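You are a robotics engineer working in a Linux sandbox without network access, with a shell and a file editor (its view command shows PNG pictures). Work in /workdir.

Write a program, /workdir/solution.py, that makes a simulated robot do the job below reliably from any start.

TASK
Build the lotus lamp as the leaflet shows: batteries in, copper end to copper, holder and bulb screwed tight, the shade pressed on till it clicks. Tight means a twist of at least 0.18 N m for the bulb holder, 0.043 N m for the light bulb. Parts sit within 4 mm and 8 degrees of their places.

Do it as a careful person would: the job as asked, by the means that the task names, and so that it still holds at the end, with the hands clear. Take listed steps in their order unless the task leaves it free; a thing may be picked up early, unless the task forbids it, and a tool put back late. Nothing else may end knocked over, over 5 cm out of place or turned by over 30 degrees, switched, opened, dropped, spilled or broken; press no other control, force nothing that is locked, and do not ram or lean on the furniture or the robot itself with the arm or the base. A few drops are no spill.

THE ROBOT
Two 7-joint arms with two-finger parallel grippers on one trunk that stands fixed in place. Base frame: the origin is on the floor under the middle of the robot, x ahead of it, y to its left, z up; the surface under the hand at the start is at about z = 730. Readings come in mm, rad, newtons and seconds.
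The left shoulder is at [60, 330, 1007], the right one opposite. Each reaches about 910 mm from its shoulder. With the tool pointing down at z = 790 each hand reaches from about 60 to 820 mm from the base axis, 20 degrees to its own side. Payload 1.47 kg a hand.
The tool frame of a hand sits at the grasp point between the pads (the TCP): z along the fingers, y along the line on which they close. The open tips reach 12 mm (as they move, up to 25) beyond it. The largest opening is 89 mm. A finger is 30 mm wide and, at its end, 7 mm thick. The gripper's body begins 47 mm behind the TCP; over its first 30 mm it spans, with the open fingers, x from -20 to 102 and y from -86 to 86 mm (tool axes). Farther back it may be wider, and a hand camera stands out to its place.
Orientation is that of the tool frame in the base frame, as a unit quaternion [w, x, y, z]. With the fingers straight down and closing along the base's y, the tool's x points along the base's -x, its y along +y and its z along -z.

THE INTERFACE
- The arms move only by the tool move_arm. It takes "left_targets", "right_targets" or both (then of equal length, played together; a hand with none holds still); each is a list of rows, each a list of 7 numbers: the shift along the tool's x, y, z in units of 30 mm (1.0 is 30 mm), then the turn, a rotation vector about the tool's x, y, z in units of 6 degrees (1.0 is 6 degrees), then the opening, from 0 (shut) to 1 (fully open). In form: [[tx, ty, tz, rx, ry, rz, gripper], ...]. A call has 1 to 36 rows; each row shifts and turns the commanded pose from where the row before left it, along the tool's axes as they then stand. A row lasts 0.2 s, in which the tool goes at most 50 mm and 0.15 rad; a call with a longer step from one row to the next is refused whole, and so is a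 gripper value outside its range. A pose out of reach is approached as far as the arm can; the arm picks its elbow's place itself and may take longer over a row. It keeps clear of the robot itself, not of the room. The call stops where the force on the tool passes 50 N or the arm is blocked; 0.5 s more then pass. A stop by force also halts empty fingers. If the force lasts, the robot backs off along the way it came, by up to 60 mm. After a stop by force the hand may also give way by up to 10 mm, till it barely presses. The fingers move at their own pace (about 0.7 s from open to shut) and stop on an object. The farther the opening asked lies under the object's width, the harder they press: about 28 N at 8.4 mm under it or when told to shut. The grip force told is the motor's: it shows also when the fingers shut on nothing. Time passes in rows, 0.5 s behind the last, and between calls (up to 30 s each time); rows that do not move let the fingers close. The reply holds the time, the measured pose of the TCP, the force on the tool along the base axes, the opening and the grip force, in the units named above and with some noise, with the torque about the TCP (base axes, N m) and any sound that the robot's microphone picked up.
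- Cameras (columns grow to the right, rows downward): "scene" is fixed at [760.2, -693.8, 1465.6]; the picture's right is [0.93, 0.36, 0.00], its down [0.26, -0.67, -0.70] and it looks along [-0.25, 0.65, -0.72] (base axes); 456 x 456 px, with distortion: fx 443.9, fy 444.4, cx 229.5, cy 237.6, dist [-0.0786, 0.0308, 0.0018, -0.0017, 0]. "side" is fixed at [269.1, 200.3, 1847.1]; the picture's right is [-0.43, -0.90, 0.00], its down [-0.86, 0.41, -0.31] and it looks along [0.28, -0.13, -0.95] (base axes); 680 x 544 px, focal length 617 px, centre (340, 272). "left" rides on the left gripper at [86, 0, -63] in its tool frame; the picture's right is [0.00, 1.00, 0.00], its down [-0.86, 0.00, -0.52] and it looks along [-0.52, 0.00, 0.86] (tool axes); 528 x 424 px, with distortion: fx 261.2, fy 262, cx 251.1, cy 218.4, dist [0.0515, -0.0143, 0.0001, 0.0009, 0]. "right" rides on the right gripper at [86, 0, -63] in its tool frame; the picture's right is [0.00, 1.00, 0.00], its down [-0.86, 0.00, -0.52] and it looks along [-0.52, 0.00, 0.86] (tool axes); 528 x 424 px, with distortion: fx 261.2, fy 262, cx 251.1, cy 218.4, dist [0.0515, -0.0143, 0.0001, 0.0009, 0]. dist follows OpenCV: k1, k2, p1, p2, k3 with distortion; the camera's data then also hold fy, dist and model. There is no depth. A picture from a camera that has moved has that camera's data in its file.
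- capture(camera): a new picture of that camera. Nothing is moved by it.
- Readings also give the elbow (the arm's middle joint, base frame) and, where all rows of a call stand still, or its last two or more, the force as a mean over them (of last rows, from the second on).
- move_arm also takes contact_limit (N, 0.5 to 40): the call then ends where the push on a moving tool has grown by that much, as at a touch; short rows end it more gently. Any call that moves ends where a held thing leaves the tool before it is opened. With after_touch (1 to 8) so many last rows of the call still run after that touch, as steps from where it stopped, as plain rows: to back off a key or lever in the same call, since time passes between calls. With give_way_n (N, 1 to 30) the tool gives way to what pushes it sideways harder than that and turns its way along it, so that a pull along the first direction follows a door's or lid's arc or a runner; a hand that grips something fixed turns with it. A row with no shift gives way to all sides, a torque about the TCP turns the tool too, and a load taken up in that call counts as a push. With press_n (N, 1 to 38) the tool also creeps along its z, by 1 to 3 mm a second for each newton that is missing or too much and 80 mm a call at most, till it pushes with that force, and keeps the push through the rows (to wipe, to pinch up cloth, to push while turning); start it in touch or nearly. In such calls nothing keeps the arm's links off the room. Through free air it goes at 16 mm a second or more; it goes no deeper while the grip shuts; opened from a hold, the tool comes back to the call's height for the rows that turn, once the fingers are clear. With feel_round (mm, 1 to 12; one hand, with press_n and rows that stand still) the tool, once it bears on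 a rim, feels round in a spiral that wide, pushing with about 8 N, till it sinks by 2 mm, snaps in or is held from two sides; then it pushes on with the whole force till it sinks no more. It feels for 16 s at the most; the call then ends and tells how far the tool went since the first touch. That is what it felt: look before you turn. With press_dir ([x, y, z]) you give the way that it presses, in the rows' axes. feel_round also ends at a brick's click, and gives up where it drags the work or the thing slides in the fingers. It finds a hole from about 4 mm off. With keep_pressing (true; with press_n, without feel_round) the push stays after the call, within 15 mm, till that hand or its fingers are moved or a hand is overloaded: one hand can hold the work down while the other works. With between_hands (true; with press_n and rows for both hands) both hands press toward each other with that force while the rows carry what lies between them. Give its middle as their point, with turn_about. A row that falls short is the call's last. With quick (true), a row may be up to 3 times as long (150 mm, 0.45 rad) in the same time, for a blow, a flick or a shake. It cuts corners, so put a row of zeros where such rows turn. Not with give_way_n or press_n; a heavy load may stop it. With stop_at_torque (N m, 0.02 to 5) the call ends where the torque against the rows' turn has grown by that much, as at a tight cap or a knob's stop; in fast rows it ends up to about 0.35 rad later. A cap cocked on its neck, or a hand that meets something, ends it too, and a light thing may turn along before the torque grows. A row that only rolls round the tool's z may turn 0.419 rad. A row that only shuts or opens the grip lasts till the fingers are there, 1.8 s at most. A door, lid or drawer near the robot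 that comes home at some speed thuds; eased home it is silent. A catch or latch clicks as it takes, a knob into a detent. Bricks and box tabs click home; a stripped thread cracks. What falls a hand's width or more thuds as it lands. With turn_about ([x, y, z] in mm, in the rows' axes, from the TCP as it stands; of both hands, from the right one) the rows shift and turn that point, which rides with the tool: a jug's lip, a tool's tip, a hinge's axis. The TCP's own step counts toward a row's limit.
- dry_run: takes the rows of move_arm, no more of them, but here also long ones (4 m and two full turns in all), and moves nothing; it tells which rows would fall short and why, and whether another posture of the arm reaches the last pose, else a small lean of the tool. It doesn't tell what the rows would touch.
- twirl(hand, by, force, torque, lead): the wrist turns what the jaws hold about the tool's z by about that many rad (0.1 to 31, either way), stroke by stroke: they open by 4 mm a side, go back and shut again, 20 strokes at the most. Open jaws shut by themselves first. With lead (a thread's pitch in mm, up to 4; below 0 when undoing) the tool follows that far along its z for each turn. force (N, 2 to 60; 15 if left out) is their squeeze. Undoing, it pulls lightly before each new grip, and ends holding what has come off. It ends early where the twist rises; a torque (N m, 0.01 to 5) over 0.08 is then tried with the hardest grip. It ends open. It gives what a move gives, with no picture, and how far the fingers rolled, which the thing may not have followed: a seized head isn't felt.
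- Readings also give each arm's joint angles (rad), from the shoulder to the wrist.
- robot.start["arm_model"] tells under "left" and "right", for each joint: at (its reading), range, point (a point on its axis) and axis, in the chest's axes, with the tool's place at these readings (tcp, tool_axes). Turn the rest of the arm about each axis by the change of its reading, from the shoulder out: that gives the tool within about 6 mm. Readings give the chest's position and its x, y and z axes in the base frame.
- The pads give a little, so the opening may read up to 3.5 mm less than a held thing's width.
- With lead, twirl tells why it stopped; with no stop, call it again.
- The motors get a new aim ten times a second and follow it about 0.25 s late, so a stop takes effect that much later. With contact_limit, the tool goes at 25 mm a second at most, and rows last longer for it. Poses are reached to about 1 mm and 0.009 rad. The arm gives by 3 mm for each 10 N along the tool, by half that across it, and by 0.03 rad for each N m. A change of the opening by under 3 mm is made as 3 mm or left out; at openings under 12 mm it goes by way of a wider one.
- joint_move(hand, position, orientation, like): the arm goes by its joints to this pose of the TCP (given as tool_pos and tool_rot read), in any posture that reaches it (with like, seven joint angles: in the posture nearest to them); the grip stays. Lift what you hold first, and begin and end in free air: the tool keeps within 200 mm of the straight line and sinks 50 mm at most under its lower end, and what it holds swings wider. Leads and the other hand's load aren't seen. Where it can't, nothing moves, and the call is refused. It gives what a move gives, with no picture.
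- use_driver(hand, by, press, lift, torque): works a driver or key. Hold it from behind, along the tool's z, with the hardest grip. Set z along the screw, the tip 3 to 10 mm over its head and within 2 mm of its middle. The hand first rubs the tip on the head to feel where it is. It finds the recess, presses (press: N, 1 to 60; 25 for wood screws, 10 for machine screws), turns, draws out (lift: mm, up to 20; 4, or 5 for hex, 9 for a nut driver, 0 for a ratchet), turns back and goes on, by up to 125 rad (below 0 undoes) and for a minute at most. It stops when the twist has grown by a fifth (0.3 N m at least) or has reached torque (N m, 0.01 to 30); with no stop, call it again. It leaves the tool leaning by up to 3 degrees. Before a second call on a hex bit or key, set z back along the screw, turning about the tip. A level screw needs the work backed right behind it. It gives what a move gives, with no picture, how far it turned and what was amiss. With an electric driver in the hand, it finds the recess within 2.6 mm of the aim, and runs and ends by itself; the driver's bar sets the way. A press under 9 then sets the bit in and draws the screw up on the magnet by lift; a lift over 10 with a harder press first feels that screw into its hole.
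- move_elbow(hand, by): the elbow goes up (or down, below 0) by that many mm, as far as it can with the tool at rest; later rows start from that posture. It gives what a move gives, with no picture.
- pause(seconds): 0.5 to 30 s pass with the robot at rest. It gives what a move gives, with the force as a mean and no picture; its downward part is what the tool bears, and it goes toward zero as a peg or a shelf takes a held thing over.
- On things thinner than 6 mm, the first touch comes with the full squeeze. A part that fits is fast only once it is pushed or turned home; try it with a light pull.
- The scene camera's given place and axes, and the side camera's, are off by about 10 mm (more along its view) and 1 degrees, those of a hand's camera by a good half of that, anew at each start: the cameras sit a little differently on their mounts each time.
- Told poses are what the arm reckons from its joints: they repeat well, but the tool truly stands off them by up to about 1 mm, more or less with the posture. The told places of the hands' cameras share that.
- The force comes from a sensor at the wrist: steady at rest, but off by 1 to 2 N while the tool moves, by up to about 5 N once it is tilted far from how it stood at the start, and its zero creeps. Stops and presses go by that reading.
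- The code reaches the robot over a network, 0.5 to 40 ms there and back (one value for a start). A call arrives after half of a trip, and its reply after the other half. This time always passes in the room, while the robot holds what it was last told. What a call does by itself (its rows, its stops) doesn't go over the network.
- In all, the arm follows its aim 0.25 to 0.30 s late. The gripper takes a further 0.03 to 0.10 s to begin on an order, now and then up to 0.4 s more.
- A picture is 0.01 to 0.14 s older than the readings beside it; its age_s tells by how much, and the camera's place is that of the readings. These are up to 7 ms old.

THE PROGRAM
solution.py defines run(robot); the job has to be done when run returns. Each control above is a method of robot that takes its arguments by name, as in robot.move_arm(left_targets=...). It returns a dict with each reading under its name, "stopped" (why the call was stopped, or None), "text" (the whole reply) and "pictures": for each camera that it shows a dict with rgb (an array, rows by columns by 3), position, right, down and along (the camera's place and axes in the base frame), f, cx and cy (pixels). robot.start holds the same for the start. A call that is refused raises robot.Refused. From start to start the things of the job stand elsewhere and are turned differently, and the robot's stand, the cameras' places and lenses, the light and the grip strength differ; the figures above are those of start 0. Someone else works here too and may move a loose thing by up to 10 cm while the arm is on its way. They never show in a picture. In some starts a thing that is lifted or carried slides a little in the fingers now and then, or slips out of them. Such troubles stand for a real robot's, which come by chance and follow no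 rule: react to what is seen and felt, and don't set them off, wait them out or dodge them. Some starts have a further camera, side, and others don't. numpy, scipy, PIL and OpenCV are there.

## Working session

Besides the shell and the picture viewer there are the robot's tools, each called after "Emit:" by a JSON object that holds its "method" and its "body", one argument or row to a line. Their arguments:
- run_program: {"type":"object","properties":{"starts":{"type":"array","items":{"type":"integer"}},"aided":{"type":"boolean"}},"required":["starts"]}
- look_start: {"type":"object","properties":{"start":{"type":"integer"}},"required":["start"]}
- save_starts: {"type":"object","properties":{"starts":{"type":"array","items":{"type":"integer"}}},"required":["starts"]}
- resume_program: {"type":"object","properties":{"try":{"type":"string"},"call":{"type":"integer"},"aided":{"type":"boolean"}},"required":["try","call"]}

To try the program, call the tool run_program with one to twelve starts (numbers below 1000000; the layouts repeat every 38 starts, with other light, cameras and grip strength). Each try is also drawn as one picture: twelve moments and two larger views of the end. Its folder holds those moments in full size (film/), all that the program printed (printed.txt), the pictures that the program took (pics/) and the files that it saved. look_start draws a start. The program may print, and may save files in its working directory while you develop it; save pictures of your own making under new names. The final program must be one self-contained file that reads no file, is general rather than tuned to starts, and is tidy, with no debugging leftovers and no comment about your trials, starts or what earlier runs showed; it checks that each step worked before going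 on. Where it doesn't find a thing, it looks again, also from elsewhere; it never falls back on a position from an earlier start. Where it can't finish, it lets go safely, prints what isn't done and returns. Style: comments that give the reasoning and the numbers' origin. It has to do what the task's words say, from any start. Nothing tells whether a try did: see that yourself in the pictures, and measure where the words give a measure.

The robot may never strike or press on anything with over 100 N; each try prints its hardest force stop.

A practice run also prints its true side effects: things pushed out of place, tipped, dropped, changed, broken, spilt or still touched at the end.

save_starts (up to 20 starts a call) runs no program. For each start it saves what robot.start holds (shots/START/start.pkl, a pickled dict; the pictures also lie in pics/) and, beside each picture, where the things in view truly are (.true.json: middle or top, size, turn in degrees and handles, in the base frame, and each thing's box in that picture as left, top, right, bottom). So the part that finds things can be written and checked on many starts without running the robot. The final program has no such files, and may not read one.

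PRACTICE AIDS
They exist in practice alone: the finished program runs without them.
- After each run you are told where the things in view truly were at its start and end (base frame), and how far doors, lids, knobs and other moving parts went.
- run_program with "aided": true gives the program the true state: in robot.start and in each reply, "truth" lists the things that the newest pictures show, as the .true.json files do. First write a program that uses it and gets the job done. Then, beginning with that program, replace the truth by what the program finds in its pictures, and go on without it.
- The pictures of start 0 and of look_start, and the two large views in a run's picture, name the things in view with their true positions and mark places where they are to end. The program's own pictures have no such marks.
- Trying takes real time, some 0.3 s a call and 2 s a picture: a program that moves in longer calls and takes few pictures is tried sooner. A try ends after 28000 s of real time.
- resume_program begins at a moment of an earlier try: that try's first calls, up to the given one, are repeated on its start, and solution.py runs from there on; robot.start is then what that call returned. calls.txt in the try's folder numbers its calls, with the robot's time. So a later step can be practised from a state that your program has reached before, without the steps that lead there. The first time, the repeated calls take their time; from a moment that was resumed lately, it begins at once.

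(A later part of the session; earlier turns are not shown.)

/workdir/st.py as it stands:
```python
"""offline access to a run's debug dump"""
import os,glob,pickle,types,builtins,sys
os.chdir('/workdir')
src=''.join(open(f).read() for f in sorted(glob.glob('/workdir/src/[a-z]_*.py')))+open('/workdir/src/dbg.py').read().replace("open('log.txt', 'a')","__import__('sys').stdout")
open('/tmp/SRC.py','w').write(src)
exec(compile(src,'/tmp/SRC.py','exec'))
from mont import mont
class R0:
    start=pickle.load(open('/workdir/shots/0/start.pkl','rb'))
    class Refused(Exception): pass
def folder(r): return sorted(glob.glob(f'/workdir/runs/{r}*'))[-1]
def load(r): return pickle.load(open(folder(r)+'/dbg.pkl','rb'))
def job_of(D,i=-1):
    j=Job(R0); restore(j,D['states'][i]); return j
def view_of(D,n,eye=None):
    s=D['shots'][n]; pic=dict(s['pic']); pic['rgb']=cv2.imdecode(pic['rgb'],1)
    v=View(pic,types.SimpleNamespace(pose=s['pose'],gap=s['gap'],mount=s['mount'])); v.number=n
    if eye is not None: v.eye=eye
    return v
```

```bash
cd /workdir && cat src/i_bench.py src/h_plan.py pl.py
```

```text
# ---------------------------------------------------------------- looking, fetching and putting down

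# Big and strongly coloured parts are sought first, so that their ground is ruled out for the plain ones.
SUPPLY = {COVER: 1, LARGE: 1, MEDIUM: 1, LEAF: 2, CALYX: 1, SHADE: 1, BATTERY: 2, HOLDER: 1, CROWN: 1,
          SLEEVE: 3, SMALL: 1, BULB: 1, SPACER: 2, STAND: 1}

# Where a hand's camera goes to see its half of the table: x, distance from the middle, yaw and lean.
# The wide spread of yaws is what tells how the camera sits on the hand.
LOOKOUTS = [(540, 430, -45, 15), (540, 240, 30, 15), (600, 200, -10, 52), (530, 30, 45, 25),
            (720, 40, 10, 38), (720, 240, -25, 31), (680, 260, 0, 0), (700, 450, 25, 31)]


class Bench:
    """What is known of the table, and the two arms at it: one works, the other watches the lamp."""

    def __init__(self, robot):
        self.arms = [Arm(robot, "left"), Arm(robot, "right")]
        self.lamp = self.leaflet = self.map = None
        self.loose, self.refuted = [], []
        self.worker, self.skew = None, np.zeros(3)      # skew: how far the watcher sees the lamp off the worker's view
        self.held = None                                # the arm and its part, with the part's frame in the tool's
        self.origin = None                              # that part as it lay
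        self.placed = None                              # the seat of a part that is let go but not yet checked

    def other(self, arm):
        return self.arms[1 - self.arms.index(arm)]

    def holds(self, arm):
        return self.held is not None and self.held[0] is arm

    def nearest(self, point):
        return min(self.arms, key=lambda arm: arm.distance(point))

    def ground(self, points):
        on_foot = np.linalg.norm(points[..., :2] - self.lamp.frame[:2, 3], axis=-1) < FOOT.radius + 1
        return np.where(on_foot, self.lamp.frame[2, 3] + FOOT.height, self.map.ground(points))

    def room(self, arm, without=None, lamp=None):
        # The leaflet's marks don't reach to its edges, so they are spread by 45 mm in its plane.
        leaflet = [self.leaflet + [0.5 * z, y, z] for y in (-45, 0, 45) for z in (-45, 0, 45)]
        clouds = [thing.cloud for thing in self.loose if thing is not without]
        clouds += [self.other(arm).cloud(), self.lamp.cloud if lamp is None else lamp]
        return Room(self.ground, clouds + leaflet)

    def survey(self):
        """Looks over the whole table from above the lamp's height and finds the lamp and the loose parts."""
        self.worker, views, marks = None, [], []
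        for arm in self.arms:
            arm.rest()
        for arm in self.arms:
            taken = []
            for x, y, yaw, lean in LOOKOUTS:
                eye = np.array([x, 85 + y * arm.sign, 0.0])
                rot = tool(arm.heading(eye) + yaw * arm.sign, lean)
                arm.move(pose([*(eye - rot @ CAMERA)[:2], TABLE + 325], rot), gap=FULL_GAP)
                taken.append(arm.look())
            arm.rest()
            if self.leaflet is None:
                arm.mount, seen = calibrate(taken)
                marks.append(seen)
                say("  mount", arm.mount)  # DBG
            for view in taken:
                view.correct(arm.mount)
            views += taken
        if self.leaflet is None:
            self.leaflet = leaflet_marks(np.vstack(marks))
        lamp = self.lamp or self.find_lamp(views)
        lamp.locate(sorted(views, key=lambda view: np.linalg.norm(view.eye - lamp.frame[:3, 3]))[:4])
        self.lamp = lamp
        for view in views:
            view.hide(lamp.cloud[lamp.body[:, 2] > 40])
        self.map = Map(views, self.leaflet)
        self.map.free &= ~self.map.footprint(lamp.cloud[lamp.body[:, 2] < 40], 2)
        self.loose = [thing for kind, count in SUPPLY.items() if count > lamp.count(kind)
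                      for thing in self.map.find(kind, count - lamp.count(kind), self.refuted)]
        for thing in self.loose: say("  ", thing.kind.name, thing.centre, thing.frame[:3, 2], thing.why)  # DBG

    def find_lamp(self, views):
        for foot in Map(views, self.leaflet).find(FOOT, 1):
            lamp = Lamp(pose([*foot.centre[:2], TABLE]))
            lamp.frame = lamp.search(sorted(views, key=lambda view: np.linalg.norm(view.eye - foot.centre))[:4])[1]
            return lamp
        raise Trouble("the lamp's foot is not to be seen")

    def travel(self, arm, goal, gap=None, then=()):
        """Takes the hand to the goal by a clear way, after which it can also reach the poses in then."""
        boxes = gripper_boxes(max(arm.gap, gap or 0))
        if self.holds(arm):
            cloud = self.held[1].cloud
            boxes = np.concatenate([boxes, [[cloud.min(0), cloud.max(0)]]])
        for attempt in range(3):
            for route in self.room(arm).routes(arm, goal, boxes)[:3]:
                if arm.can_reach(*route, *then):
                    return arm.move(*route, gap=gap)
            say("    NO ROUTE", arm.side, goal[:3, 3], arm.joints)  # DBG
            # The elbow may have wandered into a corner of its range, or the other arm may be in the way.
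            if attempt == 0:
                arm.rest()
            elif not self.holds(self.other(arm)):
                self.other(arm).rest(28)
        raise Trouble(f"the {arm.side} hand cannot get there")

    def make_way(self, arm, point):
        """Takes the other arm away if it is low or near the point, unless it has to watch the lamp there."""
        other = self.other(arm)
        if np.linalg.norm((other.pose - self.post(other))[:3, 3]) < 25 and self.lamp.count(BATTERY) == 2 \
                and (point[1] - self.lamp.frame[1, 3]) * other.sign < 20:
            return
        if other.pose[2, 3] < TABLE + 320 or np.linalg.norm(other.pose[:2, 3] - point[:2]) < 290:
            other.rest(28 * (other.distance(point) < 450))

    def look_at(self, arm, point, distance):
        self.make_way(arm, point)
        # The lamp must not hide the point, unless it is a point of the lamp.
        beside = np.linalg.norm(point[:2] - self.lamp.frame[:2, 3]) > FOOT.radius
        screen = self.lamp.cloud[beside & (self.lamp.body[:, 2] > 45)]
        hands = self.room(arm).viewpoints(arm, point, distance, screen)
        if hands is None:
            raise Trouble(f"the {arm.side} hand finds no place to look from")
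        views = []
        for hand in sorted(hands, key=lambda hand: np.linalg.norm(hand[:3, 3] - arm.pose[:3, 3])):
            self.travel(arm, hand, FULL_GAP)
            views.append(arm.look())
        return views

    def measure_lamp(self, arm):
        """Finds the lamp with this arm's own camera, whose errors its later moves share."""
        views = self.look_at(arm, carry(self.lamp.frame, UP * 0.65 * self.lamp.top), 190 + 0.35 * self.lamp.top)
        if self.lamp.locate(views) > 25:
            return self.measure_lamp(arm)
        return views

    def post(self, arm):
        """Where an arm stands to watch the lamp: clear of the other hand, with the foot and the top in its picture."""
        return pose(self.lamp.frame[:3, 3] + [0, 215 * arm.sign, 330], tool(90 * arm.sign, -20))

    def take_over(self, arm):
        """Makes this arm the one that works at the lamp, and the other its watcher."""
        if self.worker is not arm:
            self.worker, self.skew = None, np.zeros(3)
            self.to_post(self.other(arm))
            self.measure_lamp(arm)
            self.worker = arm
            seen = self.lamp.match(self.lamp.frame, [self.watch()], 5.0, (30, 30, 2, 0.03, 0.03, 5))[1]
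            self.skew = (seen - self.lamp.frame)[:3, 3]
            say("    skew", self.skew)  # DBG
            if np.linalg.norm(self.skew) > 8:
                raise Trouble("the two cameras disagree on where the lamp stands")

    def to_post(self, arm):
        if np.linalg.norm((arm.pose - self.post(arm))[:3, 3]) > 25:
            self.travel(arm, self.post(arm), FULL_GAP)

    def watch(self):
        """The watcher's picture, without what the working hand covers."""
        self.to_post(self.other(self.worker))
        view = self.other(self.worker).look()
        view.eye = view.eye - self.skew
        view.hide_hand(self.worker.pose, self.worker.gap)
        return view

    def inspect(self, arm, thing):
        """Corrects the thing's frame from two close pictures."""
        kind, views = thing.kind, self.look_at(arm, thing.centre, 165 + thing.kind.radius / 2)
        frame, score = best_fit(kind, thing.frame, views, 0.78)
        say("    inspect", round(score, 2), carry(frame, kind.shape.middle), frame[:3, 2], carry(frame, kind.shape.middle) - thing.centre)  # DBG
        draw(kind.shape, frame, views, "inspect " + kind.name)  # DBG
        if score < 0.45:
            self.refuted.append(thing.centre)
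            raise Trouble(f"the {kind.name} is not where it was seen")
        thing.frame = frame

    def plan_grasp(self, arm, thing, suits, fall=0):
        """The best grasp that suits what is to be done with the part, as (cost, hand, width), or None."""
        for grasp in itertools.islice(self.room(arm, thing).grasps(arm, thing, fall), 80):
            if suits(arm, inverse(grasp[1]) @ upright_in(grasp[1], thing)):
                return grasp
        return None

    def fetch(self, kind, suits, fall=0):
        """Takes up a part of the kind, in a way for which suits(arm, the part's frame in the tool's) holds."""
        thing = next((thing for thing in self.loose if thing.kind is kind), None)
        if thing is None:
            raise Trouble(f"no {kind.name} is to be seen")
        arm, watched = self.nearest(thing.centre), kind is not BATTERY
        if watched:
            self.take_over(arm)
        self.inspect(arm, thing)
        grasp = self.plan_grasp(arm, thing, suits, fall)
        if grasp is None or grasp[0] > 30:
            second = self.plan_grasp(self.other(arm), thing, suits, fall)
            say("    other arm", grasp and grasp[0], second and second[0])  # DBG
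            if second and (grasp is None or second[0] + 12 < grasp[0]):
                arm = self.other(arm)
                if watched:
                    self.take_over(arm)
                self.inspect(arm, thing)
                grasp = self.plan_grasp(arm, thing, suits, fall)
        if grasp is None:
            self.refuted.append(thing.centre)
            raise Trouble(f"there is no way to grip the {kind.name}")
        say("    cost", round(grasp[0], 1))  # DBG
        self.grip(arm, thing, *grasp[1:])
        self.loose.remove(thing)
        arm.move(arm.drawn_in(shifted(arm.command, UP * 25)), step=15)
        arm.move(arm.drawn_in(shifted(arm.command, UP * 45)))
        return arm

    def grip(self, arm, thing, hand, width):
        kind = thing.kind
        thing.frame = upright_in(hand, thing)
        grip = inverse(thing.frame) @ hand
        say("    grasp", arm.side, hand[:3, 3], hand[:3, 2], round(arm.roll(hand)), "in part", grip[:3, 3], grip[:3, 2])  # DBG
        self.travel(arm, hand @ pose([0, 0, -45]), width + 9, [hand])
        # Someone may have moved it meanwhile, so it is looked at once more from right above.
        last = arm.look()
        # That picture also shares the arm's error at the grasp. It tells little along its line of sight.
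        before, axes = thing.centre, turn(swing(UP, unit(last.eye - thing.centre)))
        thing.frame = fit(kind.shape, thing.frame, [last], 3.0, (2, 2, 0.3, 0.7, 0.7, 0.7), axes)
        score = agreement(kind.shape, thing.frame, [last])
        say("    last look", round(score, 2), thing.centre - before)  # DBG
        draw(kind.shape, thing.frame, [last], "last")  # DBG
        if score < 0.3:
            raise Trouble(f"the {kind.name} has moved")
        hand = shifted(hand, thing.centre - before)
        arm.move(hand @ pose([0, 0, -20]))
        if arm.touch(hand, 4):
            say("    touched", round((inverse(arm.pose) @ hand)[2, 3], 1))  # DBG
            # Between petals the fingers go deeper once they have been narrowed.
            arm.fingers(width + 3.5)
            arm.touch(hand, 4, 1.5)
            say("    then", round((inverse(arm.pose) @ hand)[2, 3], 1), arm.force)  # DBG
            if (inverse(arm.pose) @ hand)[2, 3] > 5:
                raise Trouble(f"the fingers met something beside the {kind.name}")
        arm.fingers(0)
        say("    gap", arm.gap, arm.squeeze, arm.force)  # DBG
        if not -4 < arm.gap - width < 3:
            raise Trouble(f"the fingers did not close on the {kind.name}")
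        # The pads centre the part and turn its axis along them.
        frame = inverse(arm.pose) @ thing.frame
        axis, middle = frame[:3, 2], carry(frame, UP * np.mean(kind.grips[0][1:]))
        frame = pose(middle * [1, 0, 1], turn(swing(axis, unit(axis * [1, 0, 1])))) @ shifted(frame, -middle)
        self.held, self.origin = (arm, Thing(kind, frame)), thing

    def check_grip(self, views, least=0.0):
        """Measures how the part sits in the fingers, since it may have slid; a slide under least mm is ignored."""
        arm, part = self.held
        guess, closing = arm.pose @ part.frame, arm.pose[:3, 1]
        across = unit(np.cross(closing, guess[:3, 2]))
        axes = np.c_[across, closing, np.cross(across, closing)]
        frame = fit(part.kind.shape, guess, views, 4.0, (3, 0.5, 3, 1.5, 8, 8), axes)
        score = agreement(part.kind.shape, frame, views)
        say("    in hand", round(score, 2), (carry(frame, part.kind.shape.middle) - carry(guess, part.kind.shape.middle)) @ axes, turn_vector(frame[:3, :3] @ guess[:3, :3].T) @ axes, arm.gap)  # DBG
        draw(part.kind.shape, frame, views, "in hand")  # DBG
        if arm.gap < 5 or score < 0.25:
            raise Trouble(f"the {part.kind.name} is not in the fingers as it was taken")
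        if np.linalg.norm(Thing(part.kind, frame).cloud - self.carried().cloud, axis=1).max() > least:
            say("    ACCEPTED")  # DBG
            part.frame = inverse(arm.pose) @ frame

    def carried(self):
        arm, part = self.held
        return Thing(part.kind, arm.pose @ part.frame)

    def let_go(self, arm, room=8):
        arm.fingers(min(arm.gap + room, FULL_GAP))
        self.held = None

    def rise(self, arm):
        """Lifts the hand clear; near the lamp straight up, till the fingers and their load are above it."""
        lowest = min(arm.pose[2, 3] - 25, self.carried().cloud[:, 2].min() if self.held else np.inf)
        near = np.linalg.norm((arm.pose - self.lamp.frame)[:2, 3]) < 110
        lift = (self.lamp.frame[2, 3] + self.lamp.top + 12 if near else TABLE + 70) - lowest
        if lift > 0:
            goal = shifted(arm.command, UP * lift)
            arm.move(goal if near and arm.stretch(goal) < 640 else arm.drawn_in(goal), step=25)

    def put_back(self):
        """Sets the part in the fingers down where it came from."""
        arm, part = self.held
        arm.fingers(0)
        if arm.gap > 5:
            self.rise(arm)
            hand = self.origin.frame @ inverse(part.frame)
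            self.travel(arm, arm.drawn_in(shifted(hand, UP * 70)), then=[hand])
            arm.move(shifted(hand, UP * 15))
            arm.touch(shifted(hand, -UP), 4)
        self.let_go(arm)

    def clear_hands(self):
        """Brings both hands to rest, empty, from wherever a step has left them."""
        if self.held:
            try:
                self.put_back()
            except Trouble as trouble:
                print(f"Setting a part down: {trouble}.")
                arm = self.held[0]
                arm.touch(shifted(arm.command, UP * (TABLE - self.carried().cloud[:, 2].min())), 4)
                self.let_go(arm)
        for arm in sorted(self.arms, key=lambda arm: -arm.pose[2, 3]):
            if arm.squeeze > 5:
                self.let_go(arm)
            if self.lamp:
                self.rise(arm)
            arm.rest()


# ---------------------------------------------------------------- planning

FLIP = turn([180, 0, 0])


def box_distance(hand, boxes, points):
    """How far the points keep from the boxes of a hand at this pose, 40 at most; below 0 if one is inside."""
    local = (points - hand[:3, 3]) @ hand[:3, :3]
    local = local[((local > boxes[:, 0].min(0) - 40) & (local < boxes[:, 1].max(0) + 40)).all(1), None]
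    return np.maximum(boxes[:, 0] - local, local - boxes[:, 1]).max(2).min(initial=40)


class Room:
    """What an arm has to keep clear of: the ground, and points on everything that stands on it."""

    def __init__(self, ground, clouds):
        self.ground, self.points = ground, np.vstack(clouds)
        self.tall = self.points[self.points[:, 2] > TABLE + 100][::3]

    def headroom(self, hand, boxes):
        points = carry(hand, np.vstack([corners(box) for box in boxes]))
        return (points[:, 2] - self.ground(points)).min()

    def clearance(self, arm, hand, boxes):
        forearm = np.linalg.norm(self.tall[:, None] - arm.forearm(hand), axis=2).min(initial=100) - 60
        return min(box_distance(hand, boxes, self.points), forearm)

    def routes(self, arm, goal, boxes):
        """Ways for the hand to get to the goal, the clearest and shortest first."""
        start, routes = arm.command, [[goal]]
        for height in (860, 940, 1010, 1070, 1120):
            if height > min(start[2, 3], goal[2, 3]):
                up, over = (arm.drawn_in(shifted(end, UP * max(0, height - end[2, 3]))) for end in (start, goal))
                heading = arm.heading(start[:3, 3] + goal[:3, 3] - arm.shoulder)
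                near = pose([*(arm.shoulder + 400 * level(heading))[:2], height], tool(heading))
                routes += [[up, goal], [over, goal], [up, over, goal], [up, near, over, goal]]

        def cost(route):
            total = 0
            for hand in arm.path(route, 30):
                space = min(self.clearance(arm, hand, boxes), self.headroom(hand, boxes))
                total += 1 + max(0, 35 - space) ** 2 / 25 + 200 * (space < 3) + min(arm.strain(hand) / 5, 30)
            return total

        return sorted(routes, key=cost)

    def viewpoints(self, arm, point, distance, screen):
        """Two poses from which the camera sees the point, past the screen's points, about 50 degrees apart; or None."""
        sight = turn([0, 8 - CAMERA_TILT, 0]) @ UP      # 8 degrees off the camera's axis, away from the fingers
        boxes = gripper_boxes(FULL_GAP)
        for back, sides, aside, lean in itertools.product((0, 40, 90), ((-25, 25), (-42, 2), (-2, 42)),
                                                          (0, 35, -35, 70, -70, 105, -105), (15, 35, -5, 55, -25)):
            yaw = arm.heading(point) + aside
            rots = [turn(level(yaw) * side) @ tool(yaw, lean) for side in sides]
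            hands = [pose(point - rot @ (CAMERA + (distance + back) * sight), rot) for rot in rots]
            if all(arm.strain(hand) < 6 and self.clearance(arm, hand, boxes) > 20 and self.headroom(hand, boxes) > 20
                   and (np.linalg.norm(np.cross(screen - point, hand[:3, :3] @ sight), axis=1) > 22).all()
                   for hand in hands):
                return hands
        return None

    def grasps(self, arm, thing, fall=0):
        """Ways to take the thing, best first, each as (cost, pose of the hand, width gripped).

        fall is the cost of a grasp with which the hand cannot follow the part down the stem.
        """
        kind, found = thing.kind, []
        for cost, rot, lean, frame in self.approaches(arm, thing, fall):
            # The costs found below only add, so later approaches cannot beat what is there.
            while found and found[0][0] <= cost:
                yield found.pop(0)
            options = [option for grip in kind.grips for beside in (0, -5, 5, -10, 10)
                       for option in self.settle(arm, Thing(kind, frame), rot, lean, grip, beside)]
            found += [(cost + more, hand, width) for more, hand, width in sorted(options, key=lambda o: o[0])[:2]]
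            found.sort(key=lambda option: option[0])
        yield from found

    @staticmethod
    def approaches(arm, thing, fall):
        """Tool orientations whose pads lie nearly along the thing's axis, with a cost for each, cheapest first."""
        kind, found = thing.kind, []
        # The stem passes behind the hand from a lean of -40 degrees on, and in front of the camera from 60 on.
        leans = [(lean, abs(lean) / 3 + fall) for lean in range(-30, 51, 10)] + [(-40, 12), (-45, 14), (60, 16)]
        if kind.rolls or kind is STEM:
            leans += [(lean, 6 + abs(lean - 90) / 3) for lean in range(75, 121, 15)]
        if kind is BATTERY:     # leaning along it lets the hand pass the stem
            leans = [(90 + lean, abs(lean - 42) / 3) for lean in range(24, 61, 6)]
        # A leaf is taken across its blades or, with a corner of each finger in their hollow, along them.
        sides = [side + by for side in range(0, 360, 90) for by in (0, 7, -7)] if kind is LEAF else range(0, 360, 10)
        frames = [thing.frame]
        if kind in (BATTERY, SLEEVE, SPACER):       # either end may point to the camera's side
            frames.append(thing.frame @ pose(2 * kind.shape.middle * (kind is not BATTERY), FLIP))
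        for frame, side, (lean, cost), twist in itertools.product(frames, sides, leans, (0, 6, -6, 12, -12)):
            rot = frame[:3, :3] @ turn(level(side) * twist) @ tool(side, lean)
            slant = np.degrees(np.arccos(np.clip(-rot[2, 2], -1, 1)))
            if slant < 66 and (twist == 0 or lean < 55):
                hand = pose(carry(frame, UP * kind.grips[0][1]) - 22 * rot[:, 2], rot)
                cost += arm.strain(hand) + abs(twist) + slant / 8 + abs(arm.roll(hand)) / 40
                found.append((cost, rot, lean, frame))
        return sorted((entry for entry in found if np.isfinite(entry[0])), key=lambda entry: entry[0])[:400]

    def settle(self, arm, thing, rot, lean, grip, beside):
        """Sinks the fingers over the thing as deep as they can go; gives that grasp, if it holds."""
        width, low, high = grip
        shut, narrow, spread = (gripper_boxes(width + more) for more in (1, 4, 9))
        tip, axis = fingertip(width), thing.frame[:3, 2]
        line = carry(thing.frame, np.arange(low, high)[:, None] * UP)
        hand = pose(line.mean(0) - rot @ [beside, 0, tip - 12], rot)
        back = (1.2 - self.headroom(hand, shut[[0, 3]])) / -rot[2, 2]
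        if lean < 70:
            tips = carry(inverse(thing.frame) @ hand, np.vstack([corners(shut[0]), corners(shut[3])]))
            back = max(back, (low - tips[:, 2].min()) / -(rot[:, 2] @ axis))
        for more in (0, 1.5, 3, 4.5):
            raised = hand @ pose([0, 0, -max(back, 0) - more])
            x, _, z = carry(inverse(raised), line).T
            held = np.flatnonzero((abs(x) < 14) & (z < tip - (2.5 if abs(lean - 90) < 20 else 0.5)))
            if len(held) < 3:
                return
            own = min(box_distance(raised, boxes, thing.cloud) for boxes in (shut, narrow))
            space = min(self.clearance(arm, raised @ pose([0, 0, -up]), spread) for up in (0, 25))
            if own > -1.6 and space > -3 and self.headroom(raised, spread[6:]) > 8:
                cost = 2.5 * max(0, 8 - len(held)) + abs(x[held].mean()) / 4 + abs(held.mean() - len(line) / 2) / 4
                yield cost + max(0, 8 - space) ** 2 / 2 + 8 * max(0, -own), raised, width
                return


def upright_in(hand, thing):
    """The thing's frame; of a part with two like ends, the one whose z points up the tool or to the camera's side."""
    if thing.kind in (SLEEVE, SPACER) and thing.frame[:3, 2] @ (hand[:3, 0] - hand[:3, 2]) < 0:
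        return thing.frame @ pose(2 * thing.kind.shape.middle, FLIP)
    return thing.frame

"""offline plan of a whole job on saved surveys"""
from st import *
import st
st.say=lambda *a:None
st.W1=float(os.environ.get('W1',.3))
def rest(a): a.pose=a.pose_at(np.array([-15-7*a.sign,-26,0,122,0,84,0])); a.command=a.pose; a.elbow=a.forearm(a.pose)[-1]
def put(a,p): a.pose=a.command=p; a.elbow=a.forearm(p)[-1]
def plan(f,stand_only=False):
    j=Job(R0); restore(j,pickle.load(open(f,'rb'))); g=j.best_stand(); j.lamp.frame=g
    d=sorted((round(np.linalg.norm((t.centre-g[:3,3])[:2])),t.kind.name[:10]) for t in j.loose)[:2]
    out=[f[-6:-4],str(g[:2,3].round()),'reach %.0f'%max(a.distance(g[:3,3]) for a in j.arms),str(d)]
    if stand_only: return print(*out)
    for name,step,*args in j.steps():
        if 'ing the' in name: continue
        if 'battery' in name:
            kind=BATTERY; fall=0; side=args[0]; seat=pose([0,side*CRADLE,21],turn([0,-90*side*(1 if int(f[-6:-4])%2 else -1),0])); suits=lambda arm,part:j.cradle_poses(arm,part,j.lamp.frame@seat,4.5)
        else:
            kind,h,yaw=args; fall=max(0,170-h)/(2 if kind.period else 4); suits=lambda arm,part:j.placing(arm,kind,part,h,yaw) is not None; seat=pose(UP*h,turn(UP*(90+yaw)))
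        th=next(t for t in j.loose if t.kind is kind); arm=j.nearest(th.centre); o=j.other(arm)
        rest(o) if kind is BATTERY or (th.centre[1]-g[1,3])*o.sign>20 else put(o,j.post(o))
        screen=j.lamp.cloud[j.lamp.body[:,2]>45]
        v=j.room(arm).viewpoints(arm,th.centre,165+kind.radius/2,screen)
        gr=j.plan_grasp(arm,th,suits,fall)
        lean='' if gr is None else '%.0f'%np.degrees(np.arctan2((inverse(gr[1])@upright_in(gr[1],th))[0,2],-(inverse(gr[1])@upright_in(gr[1],th))[2,2]))
        if v is None or gr is None or gr[0]>45: out.append(f"| {name[4:]}:{'NOVIEW ' if v is None else ''}{'NOGRASP' if gr is None else '%.0f/'%gr[0]+lean}")
        j.loose.remove(th); j.lamp.add(kind,seat)
    print(*out,flush=True)
if __name__=='__main__':
    for f in sorted(glob.glob('tmp/sv/*.pkl'))[int(sys.argv[1])::int(sys.argv[2])]: plan(f,len(sys.argv)>3)
```

```bash
cd /workdir && cat src/a_base.py src/b_arm.py src/c_view.py
```

```text
import itertools

import cv2
import numpy as np
from scipy.optimize import least_squares
from scipy.spatial.transform import Rotation

UP = np.array([0.0, 0.0, 1.0])
TABLE = 730.0           # given height of the table top
BOARD = TABLE + 6       # the two parts boards are 6 mm thick
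FULL_GAP = 88.8         # finger gap that the opening 1 reads


class Trouble(Exception):
    """A step did not go as planned; it can be tried again after a fresh look."""


class Askew(Trouble):
    """A part has been seen to sit badly; it can be taken again from there without a fresh look."""


# ---------------------------------------------------------------- geometry
# Poses are 4 x 4 matrices in the base frame, lengths are in mm, angles in degrees.

def unit(v):
    return v / np.maximum(np.linalg.norm(v, axis=-1, keepdims=True), 1e-9)


def wrap(angle, period=360.0):
    return (angle + period / 2) % period - period / 2


def bearing(v):
    return np.degrees(np.arctan2(v[1], v[0]))


def level(angle):
    """The level unit vector with that bearing."""
    return np.array([np.cos(np.radians(angle)), np.sin(np.radians(angle)), 0.0])


def turn(vector):
    """Rotation matrix of a rotation vector in degrees."""
    return cv2.Rodrigues(np.radians(np.array(vector, float)))[0]


def turn_vector(rot):
    return np.degrees(Rotation.from_matrix(rot).as_rotvec())


def swing(a, b):
    """Rotation vector of the shortest turn that takes direction a to direction b."""
    axis = np.cross(a, b)
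    return unit(axis) * np.degrees(np.arctan2(np.linalg.norm(axis), a @ b))


def pose(position=(0, 0, 0), rot=np.eye(3)):
    result = np.eye(4)
    result[:3, :3], result[:3, 3] = rot, position
    return result


def shifted(frame, by):
    return pose(frame[:3, 3] + by, frame[:3, :3])


def carry(frame, points):
    return points @ frame[:3, :3].T + frame[:3, 3]


inverse = np.linalg.inv
FINGERS_DOWN = np.diag([1.0, -1.0, -1.0])


def tool(yaw, lean=0.0):
    """Tool orientation with the camera side toward yaw and the fingers leaning toward that side."""
    return turn(UP * yaw) @ turn([0, -lean, 0]) @ FINGERS_DOWN


def split(rot):
    """A tool orientation as (swing of the fingers from straight down, yaw of the camera side)."""
    tip = swing(-UP, rot[:, 2])
    return tip, bearing(turn(-tip) @ rot[:, 0])


# ---------------------------------------------------------------- the arms

CAMERA = np.array([86.0, 0.0, -63.0])   # given place of a hand's camera in the tool frame
CAMERA_TILT = 31.0                      # it looks back toward the fingers by this much


def fingertip(gap):
    """How far the tips reach beyond the TCP: they swing on 55 mm links, 12 open and 25 nearly shut."""
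    return np.sqrt(55 ** 2 - (gap / 2 - 8.93) ** 2) - 30.04


def gripper_boxes(gap):
    """The hand as boxes (lowest and highest corner) in the tool frame: six for the fingers, then the rest."""
    pad, tip = gap / 2, fingertip(gap)
    finger = np.array([[[-15.5, pad, tip - 11], [15.5, pad + 7.5, tip]],
                       [[-16, pad, tip - 46], [16, pad + 14, tip - 11]],
                       [[-16, pad, tip - 75], [16, pad + 23, tip - 46]]])
    rest = [[[-12, -pad - 45, -100], [12, pad + 45, tip - 60]],     # knuckles
            [[-26, -55, -85], [26, 55, -46]],                       # palm
            [[-60, -48, -330], [42, 48, -83]],                      # motor and wrist
            [[24, -15, -130], [116, 15, -75]],                      # camera on its bracket
            [[76, -15, -75], [104, 15, -62]]]                       # the camera's front
    return np.concatenate([finger, np.sort(finger * [1, -1, 1], axis=1), rest])


def corners(box):
    return np.array(list(itertools.product(*box.T)))


def hand_cloud(hand):
    return carry(hand, np.vstack([box_edges(*box)[::5, 0] for box in gripper_boxes(FULL_GAP)]))


class Arm:
    """One arm. Rows count from the commanded pose, so that pose is tracked here."""

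    def __init__(self, robot, side):
        self.robot, self.side = robot, side
        self.sign = 1 if side == "left" else -1
        self.shoulder = np.array([60.0, 330.0 * self.sign, 1007.0])
        self.mount = np.zeros(6)        # how the camera sits off its told place
        self.heard = ""
        self.read(robot.start)
        self.command, self.adrift = self.pose, False
        self.opening = min(1.0, self.gap / FULL_GAP)

    def read(self, reply):
        w, x, y, z = reply[self.side + "_tool_rot"]
        self.pose = pose(reply[self.side + "_tool_pos"], Rotation.from_quat([x, y, z, w]).as_matrix())
        self.force = np.array(reply[self.side + "_wrist_force"])
        self.gap = reply[self.side + "_finger_gap"]
        self.squeeze = reply[self.side + "_finger_force"]
        self.joints = np.degrees(reply[self.side + "_joint angles"])
        self.elbow = np.array(reply[self.side + "_elbow"])
        self.stopped = reply.get("stopped") or ""
        self.heard += " ".join(line for line in reply.get("text", "").splitlines() if "heard" in line)

    def distance(self, point):
        return np.linalg.norm(point[..., :2] - self.shoulder[:2], axis=-1)

    def heading(self, point):
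        return bearing(point[:2] - self.shoulder[:2])

    def roll(self, goal):
        """About how far the last joint stands from the middle of its range of +-175 degrees."""
        return wrap(split(goal[:3, :3])[1] - self.heading(goal[:3, 3]))

    def wrist(self, goal):
        """Where the forearm ends: 247 up the tool and 76 beside it, toward the shoulder (from the arm's model)."""
        along, joint = goal[:3, 2], goal[:3, 3] - 247 * goal[:3, 2]
        toward = self.shoulder - joint
        return joint + 76 * unit(toward - along * (toward @ along))

    def stretch(self, goal):
        return np.linalg.norm(self.wrist(goal) - self.shoulder)

    def strain(self, goal):
        """A cost that is 0 for an easy pose and grows toward the ends of the arm's range."""
        stretch, roll = self.stretch(goal), abs(self.roll(goal))
        if not 175 < stretch < 632 or roll > 168:
            return np.inf
        # Where the tool comes into line with the forearm, the wrist may flip over.
        reach = unit(self.wrist(goal) - self.shoulder)
        bend = np.arctan2(goal[:3, 2] @ unit(reach * reach[2] - UP), goal[:3, 2] @ reach) - self.fold(stretch)
        return (0.3 * max(0, stretch - 600, (250 - stretch) / 2) + 0.15 * max(0, roll - 90) + max(0, roll - 140)
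                + 0.25 * max(0, 20 - np.degrees(bend)))

    @staticmethod
    def fold(stretch):
        """The angle in rad between the forearm (351 long, after an upper arm of 298) and the line to the shoulder."""
        return np.arccos(np.clip((stretch ** 2 + 351 ** 2 - 298 ** 2) / (2 * stretch * 351), -1, 1))

    def forearm(self, goal):
        """Points along the forearm, taking the elbow to be up."""
        wrist, fold = self.wrist(goal), self.fold(self.stretch(goal))
        back = unit(self.shoulder - wrist)
        return np.linspace(wrist, wrist + 351 * (np.cos(fold) * back + np.sin(fold) * unit(UP - back * back[2])), 7)

    def cloud(self):
        """Points on the hand and round the forearm, which is about 110 thick, as they stand."""
        line = np.linspace(self.wrist(self.pose), self.elbow, 10)
        return np.vstack([hand_cloud(self.pose)] + [line + 55 * way for way in np.r_[np.eye(3), -np.eye(3)]])

    def path(self, goals, step=45.0):
        """Poses, one a row, through the goals. The yaw takes the way round that the last joint allows."""
        at, (tip, yaw) = self.command[:3, 3], split(self.command[:3, :3])
        near = self.heading(at) + self.sign * self.joints[6]
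        yaw = near + wrap(yaw - near)
        poses = []
        for goal in goals:
            to, (to_tip, to_yaw) = goal[:3, 3], split(goal[:3, :3])
            if abs(wrap(to_yaw - yaw)) < 25 and np.linalg.norm(to - at) < 150:
                to_yaw = yaw + wrap(to_yaw - yaw)
            else:
                to_yaw = self.heading(to) + self.roll(goal)
            angle = np.linalg.norm(to_tip - tip) + abs(to_yaw - yaw)
            count = int(max(np.linalg.norm(to - at) / step, angle / min(8.0, step))) + 1    # a row may turn 8.6
            for t in np.arange(1, count + 1) / count:
                rot = turn(tip + (to_tip - tip) * t) @ tool(yaw + (to_yaw - yaw) * t)
                poses.append(pose(at + (to - at) * t, rot))
            at, tip, yaw = to, to_tip, to_yaw
        return poses

    def rows(self, poses):
        steps = [inverse(a) @ b for a, b in zip([self.command] + poses, poses)]
        rows = [np.r_[s[:3, 3] / 30, turn_vector(s[:3, :3]) / 6, self.opening] for s in steps]
        return {self.side + "_targets": np.round(rows, 6).tolist()}

    def can_reach(self, *goals):
        poses = self.path(goals)
        poses = poses[::-(len(poses) // 36 + 1)][::-1]
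        verdict = self.robot.dry_run(**self.rows(poses))["text"]
        if "every row is in reach" not in verdict: say("      dry:", len(poses), verdict[:260].replace(chr(10), " "))  # DBG
        return "every row is in reach" in verdict

    def run(self, poses, **options):
        for first in range(0, len(poses), 36):
            batch = poses[first:first + 36]
            self.read(self.robot.move_arm(**self.rows(batch), **options))
            self.command = batch[-1]
            if self.stopped:
                break

    def lose_track(self):
        self.command, self.adrift = self.pose, True

    def move(self, *goals, gap=None, step=45.0, free=True):
        """Goes through the goals and checks the arrival. free: the tool ends touching nothing."""
        if gap is not None:
            self.opening = min(1.0, gap / FULL_GAP)
        self.run(self.path(goals, step) + [goals[-1]])
        miss = inverse(self.command) @ self.pose
        far = np.linalg.norm(miss[:3, 3]) > 6 or np.linalg.norm(turn_vector(miss[:3, :3])) > 3
        if self.stopped or (far and not self.adrift):
            self.lose_track()
            raise Trouble(f"the {self.side} hand did not arrive ({self.stopped or 'out of reach'})")
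        if free:
            # The joints stick by about 0.5 mm, so one reading corrects only a third of the belief.
            share = 1.0 if self.adrift else 0.35
            self.command = self.command @ pose(miss[:3, 3] * share, turn(turn_vector(miss[:3, :3]) * share))
            self.adrift = False

    def touch(self, goal, limit, step=4.0):
        """Goes straight toward the goal; true if a push of that many newtons ended it early."""
        start = self.command[:3, 3]
        self.run(self.path([goal], step), contact_limit=limit)
        if not self.stopped:
            return False
        if "as much as was asked" not in self.stopped:
            self.lose_track()
            raise Trouble(f"the {self.side} hand was stopped ({self.stopped})")
        way = unit(goal[:3, 3] - start)
        self.command = pose(start + way * ((self.pose[:3, 3] - start) @ way), goal[:3, :3])
        return True

    def fingers(self, gap):
        self.opening = min(1.0, gap / FULL_GAP)
        self.run([self.command] * 3)

    def press(self, newtons, **options):
        """Pushes straight down, however the tool stands."""
        self.run([self.command] * 2, press_n=newtons, press_dir=(-self.command[2, :3]).tolist(), **options)
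        self.lose_track()

    def twirl(self, **options):
        """Turns what lies between the fingers clockwise; true once the twist has reached the torque asked."""
        self.read(self.robot.twirl(hand=self.side, **options))
        say("    twirl", self.pose[:3, 3], self.text)  # DBG
        self.lose_track()
        self.opening = min(1.0, self.gap / FULL_GAP)
        return "rose to the torque" in self.stopped

    def pose_at(self, joints):
        """The tool's pose at these joint angles, by the arm's model."""
        model, frame = self.robot.start["arm_model"][self.side], pose(self.shoulder * UP)
        for angle, point, axis in zip(joints - np.degrees(model["at"]), model["point"], model["axis"]):
            frame = frame @ pose(point, turn(angle * np.array(axis))) @ pose(-np.array(point))
        return frame @ pose(model["tcp"], np.transpose(model["tool_axes"]))

    def rest(self, aside=0):
        """Goes up and beside the work (aside: degrees farther out), into the posture that leaves each joint most room."""
        posture = np.array([-15 - 7 * self.sign - aside, -26, 0, 122, 0, 84, 0])
        if abs(posture - self.joints).max() < 5:
            return
        self.move(self.drawn_in(shifted(self.command, UP * max(0, 1090 - self.command[2, 3]))))
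        # Turning a flipped wrist back swings the tool widely, which joint_move allows only in stages.
        flipped = self.joints[5] < 10 or abs(self.joints[4]) > 110
        for joints in np.linspace(self.joints, posture, 5 if flipped else 2)[1:]:
            goal = self.pose_at(joints)
            x, y, z, w = Rotation.from_matrix(goal[:3, :3]).as_quat().tolist()
            self.read(self.robot.joint_move(hand=self.side, position=goal[:3, 3].tolist(),
                                            orientation=[w, x, y, z], like=np.radians(joints).tolist()))
            self.lose_track()

    def drawn_in(self, goal):
        """The goal, moved level toward the shoulder as far as the arm's length demands."""
        while self.stretch(goal) > 625 and self.distance(goal[:3, 3]) > 300:
            goal = shifted(goal, -10 * level(self.heading(goal[:3, 3])))
        return goal

    def look(self):
        return View(self.robot.capture(camera=self.side)["pictures"][self.side], self)


# ---------------------------------------------------------------- pictures

class View:
    """A picture of a hand's camera with the camera's corrected place."""

    def __init__(self, picture, arm):
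        self.rgb = np.ascontiguousarray(picture["rgb"], np.uint8)
        self.focal = np.array([picture["f"], picture.get("fy", picture["f"])], float)
        self.centre = np.array([picture["cx"], picture["cy"]], float)
        self.dist = np.array(picture.get("dist", [0] * 5), float)
        axes = Rotation.from_matrix(np.array([picture["right"], picture["down"], picture["along"]]).T)
        self.told = pose(picture["position"], axes.as_matrix())
        self.hand, self.gap = arm.pose, arm.gap
        self.correct(arm.mount)
        # Logarithms make contrast independent of the light's strength: brightness, red-green, yellow-blue.
        log = np.log(cv2.GaussianBlur(self.rgb.astype(np.float32), (0, 0), 0.6) + 16)
        red, green, blue = cv2.split(log)
        self.tones = np.dstack([log.mean(2), 1.3 * (red - green), 1.3 * ((red + green) / 2 - blue)])

    def correct(self, mount):
        frame = self.told @ small_move(mount)
        self.eye, self.axes = frame[:3, 3], frame[:3, :3]
        self.clear = np.zeros(self.rgb.shape[:2], np.uint8)
        self.clear[3:-3, 3:-3] = 1
        self.hide_hand(self.hand, self.gap)

    def hide(self, points):
        """Leaves out the part of the picture that a convex thing with these corners covers."""
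        points = points[(points - self.eye) @ self.axes[:, 2] > 15]
        if len(points) > 2:
            cv2.fillConvexPoly(self.clear, cv2.convexHull(np.round(self.project(points)).astype(np.int32)), 0)

    def hide_hand(self, hand, gap):
        for box in gripper_boxes(gap)[:8]:
            self.hide(carry(hand, corners(box + [[-0.5], [0.5]])))

    def shows(self, points):
        column, row = np.clip(np.round(self.project(points)).astype(int), 0, np.array(self.clear.shape[::-1]) - 1).T
        return self.clear[row, column].T > 0

    def project(self, points):
        q = (points - self.eye) @ self.axes
        depth = np.maximum(q[..., 2], 1e-3)
        x, y = np.clip(q[..., 0] / depth, -2, 2), np.clip(q[..., 1] / depth, -2, 2)
        k1, k2, p1, p2, k3 = self.dist
        r = np.minimum(x * x + y * y, 3)
        bent = [x * k + 2 * p1 * x * y + p2 * (r + 2 * x * x), y * k + p1 * (r + 2 * y * y) + 2 * p2 * x * y]
        return np.stack(bent, -1) * self.focal + self.centre

    def rays(self, pixels):
        """Unit directions of these pixels in the camera's own axes."""
        flat = ((pixels - self.centre) / self.focal).reshape(-1, 1, 2)
        flat = cv2.undistortPoints(flat, np.eye(3), self.dist).reshape(-1, 2)
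        return unit(np.c_[flat, np.ones(len(flat))])

    def sample(self, image, points):
        """Values of the image where a 2D array of points shows; 0 outside the picture."""
        return cv2.remap(image, self.project(points).astype(np.float32), None, cv2.INTER_LINEAR)
```

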